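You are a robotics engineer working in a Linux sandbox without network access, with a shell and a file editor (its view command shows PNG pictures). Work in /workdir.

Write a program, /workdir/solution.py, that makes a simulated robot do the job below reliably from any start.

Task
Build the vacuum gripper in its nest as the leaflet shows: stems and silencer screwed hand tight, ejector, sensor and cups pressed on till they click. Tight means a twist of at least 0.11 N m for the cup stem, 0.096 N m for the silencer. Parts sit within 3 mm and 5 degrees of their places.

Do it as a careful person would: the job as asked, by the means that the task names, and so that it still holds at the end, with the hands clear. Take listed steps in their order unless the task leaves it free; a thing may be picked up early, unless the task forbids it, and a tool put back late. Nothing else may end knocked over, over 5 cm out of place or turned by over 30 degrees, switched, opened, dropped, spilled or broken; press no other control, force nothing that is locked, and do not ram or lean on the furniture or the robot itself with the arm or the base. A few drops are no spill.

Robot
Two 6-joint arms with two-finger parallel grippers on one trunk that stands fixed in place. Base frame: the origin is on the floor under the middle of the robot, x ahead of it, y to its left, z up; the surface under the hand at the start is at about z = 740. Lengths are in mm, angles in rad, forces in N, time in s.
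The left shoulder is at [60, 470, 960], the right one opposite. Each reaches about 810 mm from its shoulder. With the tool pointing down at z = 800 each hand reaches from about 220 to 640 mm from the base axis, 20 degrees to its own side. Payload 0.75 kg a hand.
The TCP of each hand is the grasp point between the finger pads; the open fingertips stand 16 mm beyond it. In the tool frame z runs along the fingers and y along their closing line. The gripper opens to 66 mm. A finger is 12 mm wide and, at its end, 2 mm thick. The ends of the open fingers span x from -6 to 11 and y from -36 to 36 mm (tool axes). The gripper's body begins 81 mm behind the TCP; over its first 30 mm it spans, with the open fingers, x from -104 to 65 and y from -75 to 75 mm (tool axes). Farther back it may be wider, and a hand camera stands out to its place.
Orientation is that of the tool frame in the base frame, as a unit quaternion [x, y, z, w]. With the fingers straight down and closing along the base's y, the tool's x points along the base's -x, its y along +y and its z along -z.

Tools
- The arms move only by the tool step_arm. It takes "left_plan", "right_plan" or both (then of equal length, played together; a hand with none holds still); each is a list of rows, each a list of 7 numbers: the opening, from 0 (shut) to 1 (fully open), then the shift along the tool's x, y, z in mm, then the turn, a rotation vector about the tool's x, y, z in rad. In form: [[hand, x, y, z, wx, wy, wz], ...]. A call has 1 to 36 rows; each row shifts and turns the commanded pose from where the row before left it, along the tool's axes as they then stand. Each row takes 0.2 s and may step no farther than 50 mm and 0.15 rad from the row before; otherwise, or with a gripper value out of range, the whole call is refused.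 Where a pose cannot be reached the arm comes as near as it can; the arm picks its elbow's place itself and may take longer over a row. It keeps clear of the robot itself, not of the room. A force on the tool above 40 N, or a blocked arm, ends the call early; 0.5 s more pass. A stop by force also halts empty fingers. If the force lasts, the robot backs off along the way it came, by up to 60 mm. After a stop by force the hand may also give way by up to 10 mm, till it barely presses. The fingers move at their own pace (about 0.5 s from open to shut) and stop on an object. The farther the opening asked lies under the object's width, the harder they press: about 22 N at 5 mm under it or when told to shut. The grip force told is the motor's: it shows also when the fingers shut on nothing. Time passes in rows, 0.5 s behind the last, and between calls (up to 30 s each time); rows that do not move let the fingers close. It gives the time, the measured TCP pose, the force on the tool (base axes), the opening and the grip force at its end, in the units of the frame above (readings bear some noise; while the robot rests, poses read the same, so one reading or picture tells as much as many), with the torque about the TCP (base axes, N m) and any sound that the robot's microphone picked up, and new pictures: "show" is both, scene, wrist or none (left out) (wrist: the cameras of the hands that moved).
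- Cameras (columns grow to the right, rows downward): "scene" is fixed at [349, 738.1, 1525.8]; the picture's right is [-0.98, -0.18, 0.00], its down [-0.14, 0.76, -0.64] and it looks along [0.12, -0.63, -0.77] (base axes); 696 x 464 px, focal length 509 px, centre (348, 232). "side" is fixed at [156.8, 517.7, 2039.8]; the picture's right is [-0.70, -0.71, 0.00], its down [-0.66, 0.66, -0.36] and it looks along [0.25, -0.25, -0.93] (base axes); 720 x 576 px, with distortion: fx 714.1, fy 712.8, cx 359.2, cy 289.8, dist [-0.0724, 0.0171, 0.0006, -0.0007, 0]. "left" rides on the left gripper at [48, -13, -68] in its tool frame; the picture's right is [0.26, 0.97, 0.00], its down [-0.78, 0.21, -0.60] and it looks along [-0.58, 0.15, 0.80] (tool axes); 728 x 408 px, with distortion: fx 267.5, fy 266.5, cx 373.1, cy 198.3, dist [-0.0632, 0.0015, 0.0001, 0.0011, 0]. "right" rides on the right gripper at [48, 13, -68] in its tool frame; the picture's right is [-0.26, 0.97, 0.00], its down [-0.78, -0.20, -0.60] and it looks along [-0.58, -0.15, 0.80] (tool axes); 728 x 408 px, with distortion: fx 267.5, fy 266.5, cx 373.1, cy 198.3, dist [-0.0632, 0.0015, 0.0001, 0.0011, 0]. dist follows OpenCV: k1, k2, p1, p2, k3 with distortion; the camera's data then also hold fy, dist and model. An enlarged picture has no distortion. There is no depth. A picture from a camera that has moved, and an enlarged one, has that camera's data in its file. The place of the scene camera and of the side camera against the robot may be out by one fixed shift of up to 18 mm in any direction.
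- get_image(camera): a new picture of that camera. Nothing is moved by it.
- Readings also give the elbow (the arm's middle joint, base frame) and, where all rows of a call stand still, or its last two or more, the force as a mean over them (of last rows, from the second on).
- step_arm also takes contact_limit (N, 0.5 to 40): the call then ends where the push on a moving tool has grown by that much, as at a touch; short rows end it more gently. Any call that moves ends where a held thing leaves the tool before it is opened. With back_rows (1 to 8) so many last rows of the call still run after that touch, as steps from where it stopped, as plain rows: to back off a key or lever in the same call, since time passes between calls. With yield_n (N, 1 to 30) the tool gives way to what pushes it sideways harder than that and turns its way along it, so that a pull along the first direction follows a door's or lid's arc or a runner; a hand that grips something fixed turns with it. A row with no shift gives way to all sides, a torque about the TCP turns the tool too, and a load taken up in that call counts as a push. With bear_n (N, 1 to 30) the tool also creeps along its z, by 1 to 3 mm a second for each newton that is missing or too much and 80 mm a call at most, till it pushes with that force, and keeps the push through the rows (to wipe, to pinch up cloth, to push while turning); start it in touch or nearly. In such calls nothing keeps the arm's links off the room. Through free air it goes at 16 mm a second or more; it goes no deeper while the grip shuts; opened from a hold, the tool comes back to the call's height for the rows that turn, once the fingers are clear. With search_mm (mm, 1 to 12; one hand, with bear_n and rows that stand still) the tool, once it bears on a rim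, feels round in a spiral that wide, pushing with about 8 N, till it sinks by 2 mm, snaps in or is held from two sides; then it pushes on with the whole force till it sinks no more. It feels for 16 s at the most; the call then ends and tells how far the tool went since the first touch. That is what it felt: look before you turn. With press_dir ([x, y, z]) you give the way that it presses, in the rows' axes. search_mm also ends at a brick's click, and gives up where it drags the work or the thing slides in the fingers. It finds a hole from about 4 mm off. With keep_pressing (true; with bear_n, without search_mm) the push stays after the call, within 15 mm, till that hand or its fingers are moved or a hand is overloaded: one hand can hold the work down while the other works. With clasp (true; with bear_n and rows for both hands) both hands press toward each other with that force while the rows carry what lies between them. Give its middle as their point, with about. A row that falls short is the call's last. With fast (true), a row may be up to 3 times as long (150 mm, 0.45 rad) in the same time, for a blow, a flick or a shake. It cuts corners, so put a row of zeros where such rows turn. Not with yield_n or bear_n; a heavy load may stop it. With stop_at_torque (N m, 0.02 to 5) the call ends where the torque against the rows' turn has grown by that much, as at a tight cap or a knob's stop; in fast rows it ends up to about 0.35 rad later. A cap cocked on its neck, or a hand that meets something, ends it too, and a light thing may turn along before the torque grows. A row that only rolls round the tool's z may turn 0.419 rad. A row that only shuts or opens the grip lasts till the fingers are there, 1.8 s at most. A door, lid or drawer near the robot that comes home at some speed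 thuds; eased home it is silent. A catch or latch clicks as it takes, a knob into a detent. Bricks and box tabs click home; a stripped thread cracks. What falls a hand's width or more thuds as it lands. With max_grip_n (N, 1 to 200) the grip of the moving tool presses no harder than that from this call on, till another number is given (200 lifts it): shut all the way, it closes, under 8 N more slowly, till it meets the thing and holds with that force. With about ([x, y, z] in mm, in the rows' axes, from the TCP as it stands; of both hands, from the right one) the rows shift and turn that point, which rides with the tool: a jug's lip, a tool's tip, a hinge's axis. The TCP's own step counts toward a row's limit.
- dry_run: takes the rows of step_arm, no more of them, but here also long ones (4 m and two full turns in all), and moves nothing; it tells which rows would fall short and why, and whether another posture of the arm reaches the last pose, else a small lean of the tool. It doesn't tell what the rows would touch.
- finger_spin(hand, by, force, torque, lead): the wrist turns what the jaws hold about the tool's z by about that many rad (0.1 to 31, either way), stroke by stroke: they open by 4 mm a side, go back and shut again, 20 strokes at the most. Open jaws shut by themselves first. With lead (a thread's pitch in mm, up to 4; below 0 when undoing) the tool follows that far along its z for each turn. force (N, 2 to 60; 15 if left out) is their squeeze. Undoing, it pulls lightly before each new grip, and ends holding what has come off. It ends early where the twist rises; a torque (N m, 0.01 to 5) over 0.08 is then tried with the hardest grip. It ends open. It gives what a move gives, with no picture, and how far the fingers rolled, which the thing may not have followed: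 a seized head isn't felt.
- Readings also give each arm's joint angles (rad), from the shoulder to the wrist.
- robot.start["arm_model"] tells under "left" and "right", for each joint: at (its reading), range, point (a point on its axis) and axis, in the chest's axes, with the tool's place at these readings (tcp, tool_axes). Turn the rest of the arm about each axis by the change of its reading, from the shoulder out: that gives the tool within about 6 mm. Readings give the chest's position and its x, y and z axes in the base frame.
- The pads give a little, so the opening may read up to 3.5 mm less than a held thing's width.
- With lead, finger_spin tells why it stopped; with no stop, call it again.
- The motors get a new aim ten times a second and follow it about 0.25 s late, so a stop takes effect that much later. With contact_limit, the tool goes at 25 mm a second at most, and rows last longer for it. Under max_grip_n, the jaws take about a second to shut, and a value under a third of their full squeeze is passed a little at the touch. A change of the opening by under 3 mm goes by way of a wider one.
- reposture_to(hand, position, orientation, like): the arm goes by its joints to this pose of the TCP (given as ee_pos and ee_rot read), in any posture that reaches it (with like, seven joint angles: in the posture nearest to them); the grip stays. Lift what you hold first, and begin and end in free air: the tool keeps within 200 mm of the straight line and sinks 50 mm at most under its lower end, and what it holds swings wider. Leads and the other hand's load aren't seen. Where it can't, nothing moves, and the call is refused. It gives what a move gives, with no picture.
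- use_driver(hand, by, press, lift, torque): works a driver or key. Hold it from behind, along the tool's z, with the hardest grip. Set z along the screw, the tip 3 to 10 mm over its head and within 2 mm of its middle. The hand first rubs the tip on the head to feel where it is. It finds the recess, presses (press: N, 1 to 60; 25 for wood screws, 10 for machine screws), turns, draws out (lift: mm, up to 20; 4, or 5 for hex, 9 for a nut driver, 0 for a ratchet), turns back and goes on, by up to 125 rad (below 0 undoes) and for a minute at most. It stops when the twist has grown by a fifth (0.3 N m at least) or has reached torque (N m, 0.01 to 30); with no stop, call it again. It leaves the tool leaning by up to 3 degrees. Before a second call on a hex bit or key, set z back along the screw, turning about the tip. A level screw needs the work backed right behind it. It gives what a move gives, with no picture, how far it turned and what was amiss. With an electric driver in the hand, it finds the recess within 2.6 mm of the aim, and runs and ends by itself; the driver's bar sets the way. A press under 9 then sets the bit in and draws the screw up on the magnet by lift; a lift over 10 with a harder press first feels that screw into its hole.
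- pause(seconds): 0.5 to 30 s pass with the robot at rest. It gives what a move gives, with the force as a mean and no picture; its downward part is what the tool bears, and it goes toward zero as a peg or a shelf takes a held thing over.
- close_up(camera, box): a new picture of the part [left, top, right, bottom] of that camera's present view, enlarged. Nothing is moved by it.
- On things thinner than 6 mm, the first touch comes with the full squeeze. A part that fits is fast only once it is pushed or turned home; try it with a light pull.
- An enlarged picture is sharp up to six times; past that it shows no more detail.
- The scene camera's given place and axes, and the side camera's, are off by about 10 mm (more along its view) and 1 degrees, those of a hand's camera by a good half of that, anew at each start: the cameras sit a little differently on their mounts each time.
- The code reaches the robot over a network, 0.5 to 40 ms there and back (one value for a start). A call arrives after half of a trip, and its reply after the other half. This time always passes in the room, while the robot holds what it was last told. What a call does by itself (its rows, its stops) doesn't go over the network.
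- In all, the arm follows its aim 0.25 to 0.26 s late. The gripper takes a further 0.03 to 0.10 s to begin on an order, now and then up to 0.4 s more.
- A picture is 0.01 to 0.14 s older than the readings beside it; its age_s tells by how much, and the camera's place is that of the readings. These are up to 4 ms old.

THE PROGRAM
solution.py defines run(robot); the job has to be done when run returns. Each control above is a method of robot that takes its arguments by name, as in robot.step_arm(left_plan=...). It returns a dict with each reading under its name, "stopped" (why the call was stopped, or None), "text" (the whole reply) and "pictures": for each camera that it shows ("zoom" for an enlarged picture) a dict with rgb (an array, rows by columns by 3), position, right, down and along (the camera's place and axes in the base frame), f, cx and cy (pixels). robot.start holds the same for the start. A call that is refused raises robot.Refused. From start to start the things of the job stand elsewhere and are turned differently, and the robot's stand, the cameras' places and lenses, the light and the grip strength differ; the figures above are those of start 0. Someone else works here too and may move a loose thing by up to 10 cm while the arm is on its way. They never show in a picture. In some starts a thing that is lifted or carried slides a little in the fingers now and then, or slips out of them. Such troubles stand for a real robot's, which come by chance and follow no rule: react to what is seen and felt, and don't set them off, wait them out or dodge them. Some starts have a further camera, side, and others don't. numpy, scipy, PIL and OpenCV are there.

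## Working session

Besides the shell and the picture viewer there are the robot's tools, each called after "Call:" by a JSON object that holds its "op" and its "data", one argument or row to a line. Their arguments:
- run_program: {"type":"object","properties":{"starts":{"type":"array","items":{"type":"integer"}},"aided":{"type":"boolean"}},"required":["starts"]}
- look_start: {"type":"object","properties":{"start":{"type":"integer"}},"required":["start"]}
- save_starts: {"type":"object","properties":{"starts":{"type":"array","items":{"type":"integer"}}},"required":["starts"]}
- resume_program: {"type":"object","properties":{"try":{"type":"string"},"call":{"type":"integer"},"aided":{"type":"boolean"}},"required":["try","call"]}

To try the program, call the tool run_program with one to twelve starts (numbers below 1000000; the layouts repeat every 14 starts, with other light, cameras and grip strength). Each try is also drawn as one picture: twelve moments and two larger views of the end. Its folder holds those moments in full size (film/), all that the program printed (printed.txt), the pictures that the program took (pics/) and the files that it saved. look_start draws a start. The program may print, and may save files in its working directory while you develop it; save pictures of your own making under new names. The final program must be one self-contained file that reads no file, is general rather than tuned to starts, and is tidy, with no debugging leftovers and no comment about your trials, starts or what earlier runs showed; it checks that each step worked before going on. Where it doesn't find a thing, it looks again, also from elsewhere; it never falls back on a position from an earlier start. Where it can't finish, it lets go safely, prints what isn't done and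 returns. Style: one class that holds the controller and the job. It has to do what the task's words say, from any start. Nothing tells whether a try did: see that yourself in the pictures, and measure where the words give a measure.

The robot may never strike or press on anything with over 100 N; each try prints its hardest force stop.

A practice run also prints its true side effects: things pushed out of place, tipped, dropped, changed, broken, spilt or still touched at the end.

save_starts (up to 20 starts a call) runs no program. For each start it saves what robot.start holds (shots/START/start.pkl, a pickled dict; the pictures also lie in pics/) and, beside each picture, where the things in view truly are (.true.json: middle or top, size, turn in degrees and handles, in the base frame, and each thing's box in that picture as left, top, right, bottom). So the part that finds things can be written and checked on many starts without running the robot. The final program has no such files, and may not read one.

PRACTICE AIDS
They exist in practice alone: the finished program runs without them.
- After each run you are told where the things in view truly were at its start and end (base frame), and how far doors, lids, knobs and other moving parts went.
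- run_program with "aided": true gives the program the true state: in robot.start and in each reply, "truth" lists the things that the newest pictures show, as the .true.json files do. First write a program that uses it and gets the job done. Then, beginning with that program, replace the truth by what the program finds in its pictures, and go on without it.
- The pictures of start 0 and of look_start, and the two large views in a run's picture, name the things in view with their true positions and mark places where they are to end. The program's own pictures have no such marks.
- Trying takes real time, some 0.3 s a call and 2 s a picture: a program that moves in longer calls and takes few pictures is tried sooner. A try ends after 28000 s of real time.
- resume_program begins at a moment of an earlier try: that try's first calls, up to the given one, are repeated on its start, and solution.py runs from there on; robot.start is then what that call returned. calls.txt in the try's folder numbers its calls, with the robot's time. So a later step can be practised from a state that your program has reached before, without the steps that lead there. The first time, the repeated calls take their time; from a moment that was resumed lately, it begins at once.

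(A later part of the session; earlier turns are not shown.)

```bash
cd /workdir; ls dev; md5sum solution.py dev/frozen_1.py dev/final.py; wc -l dev/*.py; cat dev/build.sh; cat /tmp/stubS.py; cat dev/harness.py; cat dev/e_stress.py
```

```text
__pycache__
bot.py
build.sh
bundle_frame.py
data.py
dbg.py
e_cup.py
e_drift.py
e_drop.py
e_stress.py
ed.py
exp.py
final.py
fing.py
fing2.py
fing3.py
frozen_1.py
geo.py
harness.py
harness_v30.py
job0.py
kin.py
kinfit.py
meas.py
mont.py
offline.py
part1.py
part1_v30.py
part1_v33.py
part1_v40.py
part1_v48.py
part2.py
part2_v30.py
part2_v33.py
part2_v40.py
part2_v48.py
pd.py
plan0.py
prof.py
rec.py
short.sh
state36.pkl
stiff.py
t1.py
things.py
vis.py
c98fcac58d793522a9b06a57319be9dc  solution.py
c98fcac58d793522a9b06a57319be9dc  dev/frozen_1.py
02bec00adef232a65a0dfe73a9de0224  dev/final.py
    26 dev/bot.py
    42 dev/bundle_frame.py
    16 dev/data.py
    26 dev/dbg.py
    45 dev/e_cup.py
    32 dev/e_drift.py
    23 dev/e_drop.py
    41 dev/e_stress.py
     7 dev/ed.py
    81 dev/exp.py
  1643 dev/final.py
    27 dev/fing.py
    30 dev/fing2.py
    29 dev/fing3.py
  1567 dev/frozen_1.py
   359 dev/geo.py
   123 dev/harness.py
   102 dev/harness_v30.py
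   135 dev/job0.py
    28 dev/kin.py
    32 dev/kinfit.py
    25 dev/meas.py
    16 dev/mont.py
    24 dev/offline.py
   707 dev/part1.py
   630 dev/part1_v30.py
   685 dev/part1_v33.py
   696 dev/part1_v40.py
   707 dev/part1_v48.py
   936 dev/part2.py
   677 dev/part2_v30.py
   814 dev/part2_v33.py
   874 dev/part2_v40.py
   903 dev/part2_v48.py
    21 dev/pd.py
    42 dev/plan0.py
    33 dev/prof.py
    24 dev/rec.py
    21 dev/stiff.py
    23 dev/t1.py
   161 dev/things.py
   163 dev/vis.py
 12596 total
#!/bin/bash
cd /workdir; cat dev/part1.py dev/part2.py > dev/final.py; python3 -c "import sys; sys.path.insert(0,'dev'); import final"
import sys; sys.path.insert(0,'/workdir/dev')
import harness,e_stress
def run(robot): harness.go(robot,None,e_stress.Stress)
"""development: logging, overlays and checkpoints round the final program"""
import sys,pickle,time,traceback,io,os; sys.path.insert(0,'/workdir/dev')
import final
from dbg import *
from rec import Rec
KINDS=dict(silencer=SILENCER,ejector=EJECTOR,sensor=SENSOR,stem=STEM,cup=CUP)
TRUE=dict(silencer='silencer',ejector='ejector',sensor='sensor',stem='cup stem',cup='suction')
class P(pickle.Pickler):
    def persistent_id(s,o): return next((k for k,v in KINDS.items() if v is o),None)
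class U(pickle.Unpickler):
    def persistent_load(s,k): return KINDS[k]
def f1(x): return '['+' '.join('%.1f'%v for v in np.ravel(x))+']'
def rs(kind,T): return f1(apply(T,UP*(kind.height-kind.spigot)/2))+' tilt %.0f head %.0f'%(np.arccos(np.clip(T[2,2],-1,1))/DEG,np.arctan2(T[1,2],T[0,2])/DEG)
class Dev(Assembler):
    until=None
    def __init__(s,robot,state=None):
        s.rb=Rec(robot,'log'); s.t0=time.time(); s.truth=[]; s.time=0; s.out=open('dev.txt','w'); s.out2=open('moves.txt','w'); s.fits=[]; s.depth=0
        if state:
            s.__dict__.update(U(open(state,'rb')).load()); s.robot=s.rb
        else: super().__init__(s.rb)
        raw=final.fit_pose
        def logged(view,shapes,guess,doubt,blockers=(),step=.7,colour=None,reach=0.):
            f=raw(view,shapes,guess,doubt,blockers,step,colour,reach); f.args=(view,shapes,guess,doubt,blockers); s.pending.append(f); return f
        s.pending=[]; final.fit_pose=logged
    def say(s,*a): print('#%d t%.0f'%(s.rb.n,s.time),*a,file=s.out,flush=True)
    def call(s,c,**kw):
        r=super().call(c,**kw)
        if r.get('truth'): s.truth=r['truth']
        s.time=r.get('time',s.time)
        if r.get('heard') or r.get('stopped'): s.say('   !!',c,r.get('heard'),r.get('stopped'))
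        extra=[l for l in r['text'].split('\n') if 'short' in l or 'reach' in l]
        if extra: s.say('   ??',extra)
        return r
    def true(s,name,near=None):
        L=[t for t in s.truth if name in t['name'] and 'holder' not in t['name']]
        if near is not None: L.sort(key=lambda t:np.linalg.norm(np.array(t['centre'][:2])-near[:2]))
        return L and '%s y%d t%d z%s'%([int(x) for x in L[0]['centre']],L[0]['yaw'],L[0]['tilt'],[int(x) for x in L[0]['foot_top_z']])
    def overlay(s,name,key=lambda f:f.merit):
        F,s.pending=s.pending,[]
        if not F: return ''
        groups={}
        for f in F: groups.setdefault((id(f.args[0]),next((k for k,v in KINDS.items() if v.shapes is f.args[1] or v.whole is f.args[1]),'frame')),[]).append(f)
        ims={}; txt=[]
        for (v,k),G in groups.items():
            f=max(G,key=key) if k!='frame' else max(G,key=lambda f:f.count*f.share**2); view=f.args[0]
            ims[v]=draw(view,f.args[1],f.T,ims.get(v),blockers=f.args[4],col=(0,255,255) if k!='frame' else (255,0,255))
            txt.append('%s:%.2f/%.2f/%d'%(k[:4],f.score if f.merit else f.share,f.merit,f.count))
            s.fits.append(dict(n=s.rb.n,name=name,kind=k,cx=view.centre[0],guess=f.args[2],doubt=f.args[3],blockers=f.args[4],T=f.T,score=f.score,merit=f.merit))
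        for j,im in enumerate(ims.values()): cv2.imwrite('o%04d_%s%s.jpg'%(s.rb.n,name,j or ''),im)
        return ' '.join(txt)
    def checkpoint(s,name):
        P(open('cp%d.pkl'%s.rb.n,'wb')).dump({k:s.__dict__[k] for k in s.__dict__ if k not in('rb','robot','t0','out','out2','pending','fits','depth')}); s.say('CHECKPOINT',name,'real %.0f'%(time.time()-s.t0)); s.rb.save()
    def jump(s,arm,q):
        old=arm.command; q0=arm.q; t=s.time; super().jump(arm,q)
        if old is not None: print('#%d'%s.rb.n,'jump',arm.name,'%.1fs'%(s.time-t),'lag',f1((q0-solve(arm,old)-arm.offsets)*1e3),'moved',f1((arm.q-q0)*1e3),'trim',f1(arm.trim*1e3),file=s.out2,flush=True)
    def play(s,arm,steps,free=True,fast=False):
        q0=arm.q; super().play(arm,steps,free,fast); print('#%d'%s.rb.n,sys._getframe(1).f_code.co_name[:6],sys._getframe(2).f_code.co_name[:6],len(steps),'want',f1((steps[-1][0]-q0)*1e3),'miss',f1((arm.q-steps[-1][0])*1e3),'tcp',f1(tool(arm)[:3,3]-tool(arm,steps[-1][0])[:3,3]),file=s.out2,flush=True)
    def see_fingers(s,arm,view):
        f=super().see_fingers(arm,view); s.say(' fingers',s.overlay('fingers'),f and f1(d6(inv(f.T)@inv(arm.drawn_mount)))); return f
    def calibrate(s,arm,near):
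        s.say('senses',[f.count for f in s.pending]); s.pending=[]
        V=super().calibrate(arm,near); s.say('calibrated',arm.name,s.overlay('calib'),f1(arm.offsets/DEG),f1(d6(arm.frame)),s.true('frame')); return V
    def identify(s,arm,kind,patch):
        b=super().identify(arm,kind,patch); s.say(' identify',arm.name,kind.name,f1(patch.at),s.overlay('id'),b is not None and rs(kind,b),s.true(TRUE[kind.name],patch.at)); return b
    def take(s,arm,part,goal,askew=0.):
        H=inv(goal)@part.rest
        s.say(' take',arm.name,'own %.0f lean %.0f turn %.0f'%(np.arctan2(-H[0,2],-H[2,2])/DEG,np.arctan2(-goal[2,0],-goal[2,2])/DEG,((yaw_of(goal)-bearing(arm,part.at))/DEG+180)%360-180))
        try: super().take(arm,part,goal,askew)
        finally: s.say(' taken w',arm.width,s.overlay('take'),arm.held and f1(np.r_[arm.held.T[:3,3]-H[:3,3],np.cross(H[:3,2],arm.held.T[:3,2])/DEG]),arm.held and f1(arm.held.rest[:3,3]-part.rest[:3,3]),s.true(TRUE[part.kind.name],part.at))
    def set_down(s,arm):
        h=arm.held; super().set_down(arm); s.say(' set down',rs(h.kind,h.rest),s.overlay('set'))
    def put_aside(s,arm,part,lean):
        t=time.time(); s.say(' put aside',arm.name); ok=super().put_aside(arm,part,lean); s.say(' put aside ->',ok); return ok
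    def find(s,arm,kind,point,skipped):
        p=super().find(arm,kind,point,skipped)
        if p is None: s.say(' nothing at',arm.name,f1(point[:2]))
        return p
    def level(s):
        old=s.main.frame
        try: super().level()
        finally:
            F=s.pending and camera(s.main)@s.pending[-1].T; s.say(' level',s.overlay('level'),len(F) and f1(d6(inv(old)@F)),s.true('frame'))
    def recover(s):
        s.say('recover'); super().recover()
    def check(s,arm,reply):
        try: super().check(arm,reply)
        except RuntimeError as e: s.say('   check:',e,f1(apply(tool(arm),PAD))); raise
    def see_mouth(s,arm,slot,frame=None):
        H=arm.held.T
        try: F=super().see_mouth(arm,slot,frame)
        finally: txt=s.overlay('mouth')
        X=inv(F)@tool(arm)@arm.held.T; k=slot.kind
        s.say('  mouth',txt,'tip',f1(apply(X,-UP*k.spigot)-[*slot.at[:2],k.mouth]),'tilt',f1(X[:2,2]/DEG),'dH',f1(apply(arm.held.T,-UP*k.spigot)-apply(H,-UP*k.spigot)),'dF',f1(apply(F,slot.at)-apply(arm.frame if frame is None else frame,slot.at)),'ft %.1f'%(tilt_of(F)/DEG),s.true(TRUE[k.name],apply(F,slot.at))); return F
    def guide(s,arm,point,goal,within):
        n=s.rb.n; m0=apply(tool(arm),point)-goal; super().guide(arm,point,goal,within)
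        if within<.9: s.say('  guide',f1(m0),'->',f1(apply(tool(arm),point)-goal),'in',s.rb.n-n)
    def screw(s,arm,slot,way,most):
        n=s.rb.n
        try: ok=super().screw(arm,slot,way,most); return ok
        finally: s.say('  screw %.2f turns'%(slot.turned/TURN),' '.join('%d'%round(e['r']['left_torque'][2]*100) for e in s.rb._log if e['n']>n and 'left_torque' in e['r'] and e['r']['left_gripper_width']<2*slot.kind.radius+2))
    def press(s,arm,point,most,travel):
        n=s.rb.n; z=apply(tool(arm),point); ok=super().press(arm,point,most,travel); s.say('  press',most,ok,s.rb.n-n,f1(apply(tool(arm),point)-z),s.rb._log[-1]['r'].get('left_ft_force')); return ok
    def see_slot(s,arm,slot):
        try: super().see_slot(arm,slot)
        finally: txt=s.overlay('height')
        s.say('  height',slot.filled,'%.2f'%slot.height,txt,s.true(TRUE[slot.kind.name],slot.seat),'frame',s.true('frame'))
    def engage(s,arm,slot,w):
        b=bearing(arm,apply(arm.frame,slot.at)); s.checkpoint('held'); s.say(' engage lean %.0f'%(w.lean/DEG),f1((np.array([w.low,w.yaw,w.high])-b)/DEG)); super().engage(arm,slot,w)
    def survey(s):
        if not s.slots: super().survey()
    def fit(s,slot):
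        if slot.done: return
        if s.until is not None and [x is slot for x in s.slots].index(True)>=s.until: raise KeyboardInterrupt
        s.checkpoint('%s %s'%(slot.kind.name,slot.at[:2]))
        try: super().fit(slot)
        except RuntimeError as e: s.say('TROUBLE',e); raise
def go(robot,state=None,cls=Dev):
    d=cls(robot,state)
    try: d.run()
    except KeyboardInterrupt: pass
    except Exception: traceback.print_exc(); d.say(traceback.format_exc())
    finally:
        d.rb.save(); pickle.dump(d.fits,open('fits.pkl','wb')); print('calls',d.rb.n,'sim %.0f real %.0f'%(d.time,time.time()-d.t0))
from harness import *
class Stress(Dev):
    """fetches parts and lets them fall somewhere on their way, over and over"""
    def see_leaning(s,arm,kind,rest):
        r=super().see_leaning(arm,kind,rest); s.say(' leaning',rs(kind,rest),'->',rs(kind,r),s.overlay('lean'),s.true(TRUE[kind.name],r[:3,3])); return r
    def fetch(s,slot):
        if s.main.held and s.main.held.kind is slot.kind: return
        try: super().fetch(slot)
        except RuntimeError as e: s.say('TROUBLE',e); raise
    def drop(s,slot,rng):
        arm=s.main; way=slot.ways[0]; kind=slot.kind
        home=s.home.setdefault(kind.name,(arm.held.rest[:3,3].copy(),yaw_of(arm.held.goal)))
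        f=0 if rng.random()<.4 else rng.random()
        a=np.r_[home[0][:2]+rng.normal(size=2)*9,HOLDER_Z+rng.uniform(25,70)]; b=apply(arm.frame,slot.at)+UP*30
        p=a+(b-a)*f
        if f: p[2]=CLEAR_Z-rng.uniform(0,40)
        yaw=home[1]+(way.yaw-home[1])*f
        lean=np.arctan2(-arm.held.T[0,2],-arm.held.T[2,2])
        goal=standing(arm,p,yaw)
        if not easy(arm,goal): goal=standing(arm,p,bearing(arm,p))
        goal=swung(goal,p,rng.normal(size=3)*(.15,.15,0))
        s.travel(arm,goal)
        arm.held=None; s.grip(arm,[66]*4); s.clue=apply(tool(arm),PAD); s.say('DROPPED',kind.name,'f %.2f'%f,f1(s.clue))
        s.recover()
    def run(s):
        s.home={}; seed=int(abs(s.rb.start['left_ee_pos'][0]*10+s.rb.start['right_ee_pos'][1]*1000)); rng=np.random.default_rng(seed)
        s.persist(s.survey); bad=set()
        plans=[[3,4,5,6]*4,[3,4,5,7,8,9]*3,[0,0,1,1,2,2,5,6]*3,[7,7,3,4,2,2,1,1,0,0]*2]
        for k in plans[seed%4]:
            slot=s.slots[k]
            if time.time()-s.t0>2000: break
            if slot.kind.name in bad: continue
            slot.ways=stances(s.main,slot.kind,apply(s.main.frame,slot.at),s.posts(s.main,slot))
            s.say('CYCLE',slot.kind.name,'real %.0f'%(time.time()-s.t0))
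            s.VARIETY=Dev.VARIETY[:3]
            if s.persist(s.fetch,slot):
                try: s.drop(slot,rng)
                except RuntimeError as e: s.say('drop trouble',e); s.persist(s.recover)
            else: s.say('GAVE UP'); bad.add(slot.kind.name); s.persist(s.finish); s.clue=None
            if k not in (3,4,5,6) and 0: pass
        s.persist(s.finish)
```

```bash
cd /workdir; sed -n 1,520p dev/part2.py
```

```text
# ---------------------------------------------------------------- finding parts and planning the hand's place

COASTING = np.array([.03, 1, 1, 1, 1, 1])  # steps beyond which a joint swings on, and friction does not hold it back
CLEAR_Z = 895.  # the fingertips travel at this height or above
SIGHT = np.array([-np.sin(22 * DEG), 0, np.cos(22 * DEG)])  # the camera's line just past the fingertips
AREAS = dict(red=(300, 4000), green=(20, 400), warm=(150, 1600), dark=(200, 1100), blue=(2500, 40000))
LEANS = np.arange(0, 56, 5) * DEG
ASIDE = np.array([90, -90, 70, -70, 110, -110, 140, -130, 180, 160, -160, -50, -25]) * DEG  # leans for fallen parts
HEADINGS = np.arange(0, 360, 15) * DEG
LEANING = [(heading, tilt * DEG) for tilt, n in ((30, 3), (60, 2), (120, 2), (150, 3)) for heading in HEADINGS[::n]]
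TURNS = np.arange(-100, 101, 4) * DEG
FRAME_POSTS = [(x, y, 22) for x in (-49, -16, 16, 49) for y in (-78, 78)] + [(0, y, 29) for y in (-43, 0, 43)]
FLANGE = block(corners_of((-26, 26), (-26, 26), (-46, -24)))
TABLE = (0, 0, 9999, TABLE_Z)
BETWEEN = np.array([380., 0., TABLE_Z])  # a part of the table that both hands reach
TRUNK = 245.  # how near to the base's axis a wrist may come
REACH = 720.  # how far from a shoulder a part can be taken
GAP = 15.  # by how much the fingers open wider than a part


def lookout(arm, point, distance, turn=0., lean=0.):
    """A pose whose camera has a point in view. Where that is awkward, the hand leans otherwise and stays back."""
    for step, sense in product(range(30), (1, -1)):
        R = facing(bearing(arm, point) + turn * .96 ** step, np.clip(lean + sense * step * 3 * DEG, 0, 40 * DEG))
        T = pose(R, point - R @ (arm.drawn_mount[:3, 3] + (distance + 6 * step) * SIGHT))
        if easy(arm, T):
            return T
    raise RuntimeError('the hand cannot look there')


def patches(view, eye, colour, z):
    """Patches of a colour, of a part's size and not printed on paper, as they would lie at the height z."""
    mask = cv2.morphologyEx((colour_map(view, colour) > .5).astype(np.uint8), cv2.MORPH_CLOSE, np.ones((3, 3)))
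    count, labels, stats, centres = cv2.connectedComponentsWithStats(mask)
    found = []
    for k in range(1, count):
        ray, across, down = rays(view, centres[k] + [[0, 0], [1, 0], [0, 1]]) @ eye[:3, :3].T
        far = (z - eye[2, 3]) / min(ray[2], -1e-3)
        area = stats[k, 4] * far ** 2 * np.linalg.norm(np.cross(across - ray, down - ray))
        if ray[2] < -.3 and AREAS[colour][0] < area < AREAS[colour][1]:
            own = labels == k
            around = cv2.dilate(own.astype(np.uint8), np.ones((13, 13))) > mask
            fringe = colour == 'warm' and colour_map(view, 'red')[around].mean() > .12
            if colour_map(view, 'white')[around].mean() < .25 and not fringe:
                found.append(Record(at=eye[:3, 3] + far * ray, ray=ray, area=area, colour=colour,
                                    yellow=colour_map(view, 'yellow')[own].mean() > .3))
    return found


def likeness(kind, patch):
    """How much a patch looks like a kind of part: 2 by its telling colour, 1 by that of its body, else 0."""
    return (patch.colour == kind.body) if patch.colour != kind.colour else 1 + (patch.yellow == (kind is EJECTOR))


def at_height(patch, z):
    return patch.at + patch.ray * (z - patch.at[2]) / patch.ray[2]


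def posts_of(patch):
    """The part of a patch as upright cylinders, were it in a holder."""
    kind = max((STEM, EJECTOR, SENSOR, CUP), key=lambda kind: likeness(kind, patch))
    x, y, _ = at_height(patch, HOLDER_Z + kind.middle)
    return [(x, y, radius + 1, HOLDER_Z + top) for radius, top in kind.posts]


def distance_to(arm, point):
    return flat(point[:2] - arm.points[1, :2])


def find_frame(view, eye, blockers):
    """The frame's pose in the camera's axes, with nothing known but that it lies level at its usual height."""
    fits = []
    for patch in sorted(patches(view, eye, 'blue', FRAME_Z - 5), key=lambda patch: -patch.area)[:2]:
        for yaw in np.arange(-60, 91, 30) * DEG:
            guess = centred(view, FRAME, inv(eye) @ pose(rot(UP * yaw), (*patch.at[:2], FRAME_Z)), 'blue', 70)
            fits.append(fit_pose(view, FRAME, guess, sigmas(20, (4, 4, 15)), blockers, 2., 'blue', 25))
    return max(fits, key=lambda fit: fit.count * fit.share ** 2, default=None)


def find_fingers(view, arm):
    """The tool's pose in the camera's axes: the camera is shifted about till the fingers' outline is dark inside."""
    shapes, drawn, steps = fingers(arm.width), inv(arm.drawn_mount), np.arange(-24, 25, 2.)
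    P, _, out, rim = outline(shapes, arm.drawn_mount[:3, 3], 2.)
    shifts, dark = np.array(corners_of(steps, steps, steps)), colour_map(view, 'dark')
    inside, outside = [sample(dark, project(view, apply(drawn, (P + mm * out)[rim] + shifts[:, None])))
                       for mm in (-1.3, 1.3)]
    guesses = [drawn @ pose(t=shift) for shift in shifts[np.argsort((outside - inside).mean(1))[:5]]]
    fits = [fit_pose(view, shapes, T, sigmas(6, .7), (), .7, 'dark', 3) for T in guesses]
    return max(fits, key=lambda fit: fit.share)


def fit_resting(view, eye, kind, rest, blockers, reach):
    """Measure a part that rests about like that. rest is the pose found, in the base frame; one that would
    reach through the table is brought nearer."""
    axes = abs(rest[:3, :3].T)
    doubt = sigmas(axes @ (8, 8, 3), np.maximum(axes @ (1, 1, 10), (1, 5 * abs(rest[2, 0]), 15)))
    fit = fit_part(view, kind, inv(eye) @ rest, doubt, blockers, reach, not upright(rest))
    T = eye @ fit.T
    sunk = (tilted(kind, UP * (TABLE_Z - 3), 0, tilt_of(T)) - T)[2, 3] * (not on_its_end(T))
    fit.T[:3, 3] *= 1 - max(sunk, 0) / (eye - T)[2, 3]
    fit.kind, fit.rest = kind, resting(eye @ fit.T)
    return fit


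def bettered(view, eye, fit, blockers):
    """The fit of a part that may lean on something, made better by trying it at other angles."""
    middle = middle_of(fit.kind, fit.rest)
    for _ in range(3):
        rest = shifted(fit.rest, middle - middle_of(fit.kind, fit.rest))
        rests = [swung(rest, middle, axis * angle) for axis in rest[:3, :2].T for angle in (.2, -.2)]
        best = best_of(fit_resting(view, eye, fit.kind, rest, blockers, 8) for rest in rests)
        if best.merit < fit.merit + .02:
            break
        fit = best
    return fit


def clutter(view, eye, blockers, middle):
    """Of a grid on the table round a point: where something else than bare table shows, and where it is hidden."""
    steps = np.arange(-180, 181, 6.)
    P = np.array(corners_of(middle[0] + steps, middle[1] + steps, [TABLE_Z + 6]))
    taken = np.max([colour_map(view, name) for name in ('dark', 'blue', 'red', 'warm')], axis=0)
    taken = sample(taken, project(view, apply(inv(eye), P)))[0] > .7
    shown = in_sight(view, apply(inv(eye), P), blockers)
    return P[shown & taken], P[~shown]


def low_posts(points):
    return [(x, y, 3, HOLDER_Z) for x, y, _ in points]


def ways_round(arm, rest, hold):
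    """The tool's poses for a hold on a resting part: one for each of TURNS if the part stands on end."""
    T, base = rest @ hold, rest[:3, 3]
    return [yawed(T, base, bearing(arm, base) + turn) for turn in TURNS] if on_its_end(rest) else [T]


def room(arm, opening, poses, posts, brush=False):
    """For each pose, how far the open hand keeps from other things, the trunk and the leaflet's side of the table;
    negative where the arm does not get there easily. With brush, the fingertips may touch low things."""
    hand, posts = hand_points(arm, opening), np.reshape(posts, (-1, 4))
    low, back = posts[:, 3] <= HOLDER_Z, max(arm.frame[0, 3] + 70, apply(poses[0], PAD)[0] + 50)
    out = np.full(len(poses), -1.)
    for k, T in enumerate(poses):
        if T[2, 2] < -.4 and easy(arm, T) and easy(arm, raised(T, 5)):
            P = apply(T, hand)
            out[k] = min(clearance(P, posts[~low]) + 3 * brush, max(1 + 3 * clearance(P, posts[low]), 4.1 * brush),
                         clearance(P[hand[:, 2] < -30], np.vstack([TABLE, posts[low]])),
                         (back + .5 * (P[:, 2] - TABLE_Z) - P[:, 0]).min(), flat(apply(T, -200 * UP)) - TRUNK)
    return out


def grasp(arm, kind, rest, hold, posts, brush=False):
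    """The best pose of the tool for a hold on a resting part, or None."""
    poses = ways_round(arm, rest, hold)
    free = minimum_filter1d(room(arm, span(kind, hold) + GAP, poses, posts, brush), 3, mode='nearest')
    worth = np.where(free > 4, np.minimum(free, 12) - 2 * abs(TURNS[:len(poses)]), -99)
    return poses[worth.argmax()] if free.max() > 4 else None


def picks(arm, part):
    """Ways to take a part at all, each a hold, the tool's pose and the turn by which that hold is askew."""
    kind = part.kind
    holds = [side_hold(kind, lean) for lean in (*LEANS, *ASIDE)] + end_holds(kind)
    for askew in (0,) if on_its_end(part.rest) else (0, 25 * DEG, -25 * DEG):
        for brush in (False, True):
            for hold in holds:
                goal = grasp(arm, kind, straightened(kind, part.rest, askew), hold, part.posts, brush)
                if goal is not None:
                    yield hold, goal, askew


def straightened(kind, rest, askew):
    return swung(rest, apply(rest, UP * kind.grip), UP * askew)


def layings(arm, part, lean, spots, posts):
    """Lists of ways to put a part on the spots, best first: a cup upright, so that the arm can take it at that lean;
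    lying, so that the arm can raise it; and a fallen part anyhow, so that it comes to lie elsewhere."""
    kind = part.kind
    headings = sorted(HEADINGS, key=lambda heading: np.cos(heading - bearing(arm, BETWEEN)))
    stood = [pose(t=spot) for spot in spots[:15] if kind is CUP]
    laid = [lying(kind, spot, heading) for spot in spots for heading in headings]
    yield [rest for rest in stood if grasp(arm, kind, rest, side_hold(kind, lean), posts) is not None]
    yield [rest for rest in laid if all(grasp(arm, kind, straightened(kind, rest, askew), side_hold(kind, LEANS[-1]),
                                              posts) is not None for askew in (-.1, .1))]
    if not upright(part.rest):
        others = [spot for spot in spots[:8] if flat(spot - part.at) > 30 or on_its_end(part.rest)]
        for tilt in (90 * DEG, 120 * DEG):
            yield [raised(tilted(kind, spot, heading, tilt), 7) for spot in others for heading in headings]


def stances(arm, kind, base, posts, margin=3.):
    """The ways to fit a part at base, best first: a lean, the yaws that the hand can swing between,
    and the yaw from which its camera sees the hole. A well bent elbow moves more exactly."""
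    ways, mouth = [], base + UP * (kind.mouth - kind.seat)
    for lean in LEANS[LEANS >= kind.lean]:
        poses = ways_round(arm, pose(t=base), side_hold(kind, lean))
        free = np.flatnonzero(room(arm, 2 * kind.radius + GAP, poses, posts) > margin)
        for run in np.split(free, np.flatnonzero(np.diff(free) > 1) + 1):
            if len(run) > 4:
                yaws = bearing(arm, base) + TURNS[run]
                sight = np.array([clearance(spaced(apply(poses[k], arm.mount[:3, 3]), mouth, 3), posts) for k in run])
                stretch = np.array([max(0, 1 - solve(arm, poses[k])[2]) for k in run])
                edge = np.minimum(run - run[0], run[-1] - run) < 2
                best = np.argmax(sight - 4 * abs(yaws - yaws.mean()) - 20 * edge - 25 * stretch)
                swing = np.ptp(yaws)
                worth = swing - 1.5 * stretch[best] if kind.tight else min(swing, 1) - 4 * stretch[best]
                ways.append(Record(lean=lean, low=yaws[0], high=yaws[-1], yaw=yaws[best], worth=worth - 2.5 * lean))
    if not ways and margin > 0:
        return stances(arm, kind, base, posts, margin - 1.5)
    return sorted(ways, key=lambda way: -way.worth)


def standing(arm, base, yaw):
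    """The tool's pose at that yaw with the held part upright at base."""
    return yawed(pose(t=base) @ inv(arm.held.T), base, yaw)


def line(arm, start, goal, mm):
    """Joint readings along a straight way of the tool."""
    turn, shift = rotvec(goal[:3, :3] @ start[:3, :3].T), goal[:3, 3] - start[:3, 3]
    n = int(max(np.linalg.norm(shift) / mm, np.linalg.norm(turn) / .08)) + 1
    return [solve(arm, pose(rot(turn * s) @ start[:3, :3], start[:3, 3] + shift * s)) for s in np.arange(1, n + 1) / n]


def route(arm, goal):
    """Joint readings along a way that goes up, over and down."""
    def lifted(T):
        return raised(T, max(0, CLEAR_Z - apply(T, PAD)[2]))

    start = tool(arm, arm.aim)
    up, over = lifted(start), lifted(goal)
    a, b = solve(arm, up), solve(arm, over)
    n = int(max(np.linalg.norm(up[:3, 3] - over[:3, 3]) / 42, np.linalg.norm(untwist(inv(up) @ over)[3:]) / .125,
                abs(a - b).max() / .2)) + 1
    across = [solve(arm, lifted(tool(arm, q))) for q in np.linspace(a, b, n + 1)[1:]]
    return line(arm, start, up, 30) + across + line(arm, over, goal, 25)


def pushing(arm, q, point, force):
    """The joints' torques that push a point of the tool down."""
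    return -force * jacobian(arm, q + arm.offsets, point)[2] / 1000


# ---------------------------------------------------------------- the controller and the job

class Assembler:
    """Moves the arms, measures with their cameras, and fits the parts one by one."""

    SEARCH = np.array(corners_of((300, 430, 560), range(-560, 561, 160), [HOLDER_Z]))
    VARIETY = np.array([0, 0, 35, -35, 15, -15, 0, 25]) * DEG  # one for each try at a piece of work

    def __init__(self, robot):
        self.robot = robot
        self.arms = [arm_of(name, robot.start) for name in ('left', 'right')]
        self.main, self.helper = self.arms  # the main arm fits the parts; the helper brings what that cannot reach
        self.heard = ''
        self.slots = []
        self.stock = {}  # where a part of each kind was last seen in its holder
        self.clue = None  # where the part now wanted was last seen or felt
        self.variety = 0.  # how far the hand is turned to look, which changes from try to try
        self.misses = 0  # grasps that failed in a row

    # ------------------------------------------------------------ moving

    def call(self, control, **arguments):
        try:
            reply = getattr(self.robot, control)(**arguments)
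        except self.robot.Refused as refusal:
            raise RuntimeError(f'{control} was refused: {refusal}') from None
        if 'left_ee_pos' in reply:
            for arm in self.arms:
                take_readings(arm, reply)
        self.heard += str(reply.get('heard', ''))
        return reply

    def jump(self, arm, q):
        """Go by the joints through free air, which also makes the arm's command known exactly."""
        T = read(arm, q - slack(arm, q)[0])
        reply = self.call('reposture_to', hand=arm.name, position=T[:3, 3].tolist(), like=np.insert(q, 2, 0).tolist(),
                          orientation=Rotation.from_matrix(T[:3, :3]).as_quat().tolist())
        arm.command, arm.aim, arm.sense, arm.astray = T, arm.q, np.zeros(6), False
        self.check(arm, reply)

    def check(self, arm, reply):
        """Raise an error if a move was stopped or the held part is lost."""
        trouble = reply['stopped']
        if arm.held and (arm.width < arm.held.kind.radius or 'left the tool' in str(trouble)):
            trouble = f'the {arm.held.kind.name} has left the fingers'
            arm.held, self.clue = None, apply(tool(arm), PAD)
        if trouble:
            sag = np.maximum(np.subtract(*slack(arm, arm.q)), 0)
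            arm.command, arm.aim, arm.sense, arm.astray = read(arm, arm.q - sag), arm.q, np.zeros(6), True
            raise RuntimeError(f'the {arm.name} arm stopped: {trouble}')

    def play(self, arm, steps, free=True, fast=False):
        """Go through steps of (joint readings, opening or None, joint torques to add). Each command leads its joint
        by what weight and friction hold it back. A move that is free of contact also teaches how much that is."""
        rows, stride = [], 2.5 if fast else 1
        for q, opening, torque in steps:
            arm.opening = arm.opening if opening is None else opening
            arm.sense = np.clip(arm.sense + (q - arm.aim) / .0015, -1, 1) * (abs(q - arm.aim) < COASTING)
            arm.aim = q
            middle, half = slack(arm, q)
            goal = read(arm, q - middle + arm.sense * half + torque / STIFFNESS)
            way = untwist(inv(arm.command) @ goal)
            count = int(max(np.linalg.norm(way[:3]) / 49.5, np.linalg.norm(way[3:]) / .149) / stride) + 1
            for remaining in range(count, 0, -1):
                row = untwist(inv(arm.command) @ goal) / remaining
                row = np.r_[row[:3].round(1), row[3:].round(4)]
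                rows.append([float(arm.opening / 66), *row.tolist()])
                arm.command = arm.command @ twist(row)
        for k in range(0, len(rows), 36):
            self.check(arm, self.call('step_arm', fast=fast, **{arm.name + '_plan': rows[k:k + 36]}))
        if free:
            arm.trim = arm.trim + .2 * np.clip(arm.q - arm.aim, -.008, .008) * (abs(arm.sense) == 1)

    def travel(self, arm, goal, opening=None):
        if apply(tool(arm), PAD)[2] > CLEAR_Z - 75:
            self.jump(arm, arm.q)
        self.play(arm, [(q, opening, 0) for q in route(arm, goal)])

    def move(self, arm, goal, opening=None, mm=12.):
        self.play(arm, [(q, opening, 0) for q in line(arm, tool(arm, arm.aim), goal, mm)])

    def creep(self, arm, goal, rows=1, opening=None, torque=0):
        """Go a little way from where the arm is to these joint readings; joints with no way to go are left slack."""
        arm.aim, arm.sense = arm.q, arm.sense.clip(-.6, .6) * (0, 1, 0, 0, 0, 0)
        self.play(arm, [(q, opening, torque) for q in np.linspace(arm.q, goal, rows + 1)[1:]], free=False)

    def grip(self, arm, openings):
        self.play(arm, [(arm.aim, opening, 0) for opening in openings], free=False)

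    def guide(self, arm, point, goal, within):
        """Bring a point of the tool down to a goal nearby: the wrist aims it, then the shoulder lowers it."""
        lag = np.zeros(6)
        for _ in range(14):
            way = inch(arm, point, goal) - arm.q
            mm = way * np.linalg.norm(jacobian(arm, arm.q + arm.offsets, point)[:3], axis=0)
            if flat(mm[3:]) > within:
                way[1] *= max(0, 1 - 2.5 / (abs(mm[1]) + 1e-6))
                way[3:] *= abs(mm[3:]) > within / 2
            elif abs(mm[1]) > within + .5:
                way[3:] = 0
            else:
                break
            q = arm.q + way
            self.creep(arm, q, int(abs(way[1]) / .004) + 1, torque=lag * STIFFNESS * (way != 0))
            lag = np.clip(lag + .5 * (q - arm.q) * (way != 0), -.006, .006)

    def press(self, arm, point, most, travel):
        """Push a point of the tool down, the harder the less it goes, till it has gone that far or something clicks.
        Tells whether it clicked."""
        start, force = apply(tool(arm), point), 0
        for _ in range(16):
            now = apply(tool(arm), point)
            if 'snap' in self.heard or start[2] - now[2] > travel or force > most:
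                break
            q = inch(arm, point, now - 1.8 * UP)
            self.creep(arm, q, 2, torque=pushing(arm, q, point, force))
            force += most / 4.5 * np.clip(1 - (now - apply(tool(arm), point))[2] / 2.5, 0, 1)
        return 'snap' in self.heard

    def rise(self, arm, mm):
        start = tool(arm)
        arm.aim, arm.sense = arm.q, np.zeros(6)
        way = line(arm, start, raised(start, mm / 3), 4) + line(arm, raised(start, mm / 3), raised(start, mm), 14)
        self.play(arm, [(q, None, 0) for q in way])

    def park(self, arm):
        point = np.array([300, 1.1 * arm.points[1, 1], CLEAR_Z + 65])
        goal = pose(facing(bearing(arm, point), 0), point)
        if arm.astray:
            self.jump(arm, solve(arm, goal))
        elif np.linalg.norm(tool(arm)[:3, 3] - point) > 30:
            self.travel(arm, goal, None if arm.held else 66)

    def other(self, arm):
        return self.helper if arm is self.main else self.main

    def visit(self, arm, goal):
        """Take a picture from a pose, with the other arm out of the way."""
        self.park(self.other(arm))
        self.travel(arm, goal, None if arm.held else 66)
        return self.look(arm)

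    # ------------------------------------------------------------ seeing

    def look(self, arm):
        return view_of(self.call('get_image', camera=arm.name)['pictures'][arm.name])

    def overview(self):
        """A picture of the fixed camera, with both arms out of its way."""
        for arm in reversed(self.arms):
            self.park(arm)
        return view_of(self.call('get_image', camera='scene')['pictures']['scene'])

    def zoom(self, arm, points):
        """An enlarged picture that holds these points (camera axes)."""
        u = project(arm.lens, points)
        box = np.clip(np.r_[u.min(0) - 3, u.max(0) + 3], 0, np.tile(arm.lens.size, 2))
        if (box[2:] - box[:2]).min() < 10:
            raise RuntimeError('the place is out of the picture')
        return view_of(self.call('close_up', camera=arm.name, box=[int(x) for x in box])['pictures']['zoom'])

    def zoom_on(self, arm, kind, T, margin, below=0):
        r = kind.radius + margin
        return self.zoom(arm, apply(T, corners_of((-r, r), (-r, r), (-5 - below, kind.height + 3))))

    def fitted(self, but):
        """The filled slots, other than those on the axis of one."""
        return [slot for slot in self.slots if slot.filled and (but is None or flat(slot.at - but.at) > 1)]

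    def hulls(self, frame, but=None):
        """The parts on the frame, as solids."""
        return [planes for slot in self.fitted(but) for planes in placed(slot.kind.hull, frame @ pose(t=slot.at))]

    def posts(self, arm, but=None):
        """The parts on the frame, as upright cylinders."""
        return [(*apply(arm.frame, slot.at)[:2], radius, FRAME_Z + slot.at[2] + top)
                for slot in self.fitted(but) for radius, top in slot.kind.posts]

    def see_fingers(self, arm, view):
        fit = find_fingers(view, arm)
        if fit.share < .75:
            return None
        close = self.zoom(arm, apply(fit.T, [(x, y, z) for x, z in ((9, 17), (-11, -7)) for y in (-41, 41)]))
        fine = fit_pose(close, fingers(arm.width), fit.T, sigmas(6, .7), (), .5, 'dark', 1)
        return fine if fine.share > .75 else fit

    def see_frame(self, arm, view, reach=6., doubt=sigmas(4, 1.5)):
        guess = inv(camera(arm)) @ arm.frame
        blockers = own_blockers(arm) + self.hulls(guess)
        if arm.held:
            blockers += placed(arm.held.kind.hull, inv(arm.mount) @ arm.held.T)
        return fit_pose(view, FRAME, guess, doubt, blockers, 2., 'blue', reach)

    def see_held(self, arm, view, reach):
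        """Measure anew how the part sits in the fingers; it may have swung round between them."""
        kind = arm.held.kind
        for angles, doubt in (([0], sigmas(2, (4, 4, 15))), (range(-40, 41, 8), sigmas(5, (10, 10, 15)))):
            guesses = [inv(arm.mount) @ swung(arm.held.T, kind.pad, (0, angle * DEG, 0)) for angle in angles]
            fit = best_of(fit_part(view, kind, T, doubt, own_blockers(arm), reach) for T in guesses)
            if fit.score > .55:
                arm.held.T = arm.mount @ fit.T
                return
        raise RuntimeError(f'the {kind.name} is not seen in the fingers')

    def see_seat(self, arm, slot, close, frame, doubt, blockers):
        """The frame's pose (camera axes) made exact round a slot, from an enlarged picture."""
        shapes = FRAME + [moved(shape, other.at) for other in self.slots for shape in other.kind.shapes
                          if other.filled and flat(other.at - slot.at) < 1 and other.at[2] < slot.at[2]]
        shapes = [moved(shape, -slot.at) for shape in shapes]
        blockers = blockers + own_blockers(arm) + self.hulls(frame, slot)
        fit = fit_pose(close, shapes, frame @ pose(t=slot.at), sigmas(doubt, .4), blockers)
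        if fit.score < .3:
            raise RuntimeError('the frame is not seen')
        return fit.T @ pose(t=-slot.at)

    def frame_in_view(self, arm):
        """The frame's pose in the camera's axes; as calibrated, where too little of it shows."""
        view = self.look(arm)
        for reach, doubt in ((6, sigmas(4, 1.5)), (15, sigmas(10, 4))):
            fit = self.see_frame(arm, view, reach, doubt)
            if fit.share > .6 and fit.count > 30:
                return fit.T
        return inv(camera(arm)) @ arm.frame

    def see_mouth(self, arm, slot, frame=None):
        """Measure the held part and its place in one picture. Gives the frame's pose as the arm reckons it here."""
        frame, doubt = (self.frame_in_view(arm), 2) if frame is None else (inv(camera(arm)) @ frame, .6)
        part = inv(arm.mount) @ arm.held.T
        close = self.zoom_on(arm, slot.kind, part, 12, max(apply(inv(frame), part[:3, 3])[2], 0))
        self.see_held(arm, close, 8)
        blockers = placed(slot.kind.shapes, inv(arm.mount) @ arm.held.T)
        return camera(arm) @ self.see_seat(arm, slot, close, frame, doubt, blockers)

    def see_slot(self, arm, slot):
        """Measure whether a slot is filled, how far its part stands above the seat, and where the seat is."""
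        kind, frame = slot.kind, self.frame_in_view(arm)
        close = self.zoom_on(arm, kind, frame @ pose(t=slot.at + 4 * UP), 12, slot.at[2] + 4)
        with suppress(RuntimeError):
            frame = self.see_seat(arm, slot, close, frame, 2, placed(kind.hull, frame @ pose(t=slot.at)))
        blockers, doubt = own_blockers(arm) + self.hulls(frame, slot), sigmas((.5, .5, 2), (2, 2, 15))
        fit = best_of(fit_pose(close, kind.shapes, frame @ pose(rot(UP * spin), slot.at + UP * z), doubt, blockers)
                      for z in np.arange(0, kind.mouth - kind.seat + kind.spigot, 2.5) for spin in kind.spins)
        slot.filled, slot.seat = fit.score > .5, apply(camera(arm) @ frame, slot.at)
        slot.height = (inv(frame) @ fit.T)[2, 3] - slot.at[2]

    def calibrate(self, arm, places):
        """Look at the fingers and at the frame from several sides, and fit the arm's errors to that."""
        hand, sights, views = None, [], []
        for place in places:
            view = self.visit(arm, lookout(arm, np.array([*place[:2], FRAME_Z]), 300, self.variety))
            hand = hand or self.see_fingers(arm, view)
            arm.mount = inv(hand.T) if hand else arm.mount
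            fit = find_frame(view, camera(arm), own_blockers(arm))
            if fit and fit.share > .7 and fit.count > 150:
                break
        else:
            raise RuntimeError('the frame is not found')
        arm.frame = camera(arm) @ fit.T
        angles = [(200, 45, 10), (220, -45, 25), (230, 0, 35), (260, 20, 0), (260, -20, 15)]
        while True:
            if fit.share > .7:
                sights.append((arm.q, fit))
                views.append((view, fit.T, own_blockers(arm)))
                adjust(arm, hand, sights)
            if hand and len(sights) >= 4 or not angles:
                break
            distance, turn, lean = angles.pop(0)
            view = self.visit(arm, lookout(arm, arm.frame[:3, 3], distance, turn * DEG + self.variety / 2, lean * DEG))
            hand = hand or self.see_fingers(arm, view)
            fit = self.see_frame(arm, view, 12, sigmas(10, 3))
        if not hand or len(sights) < 3:
            raise RuntimeError(f'the {arm.name} arm cannot be calibrated')
        return views
```

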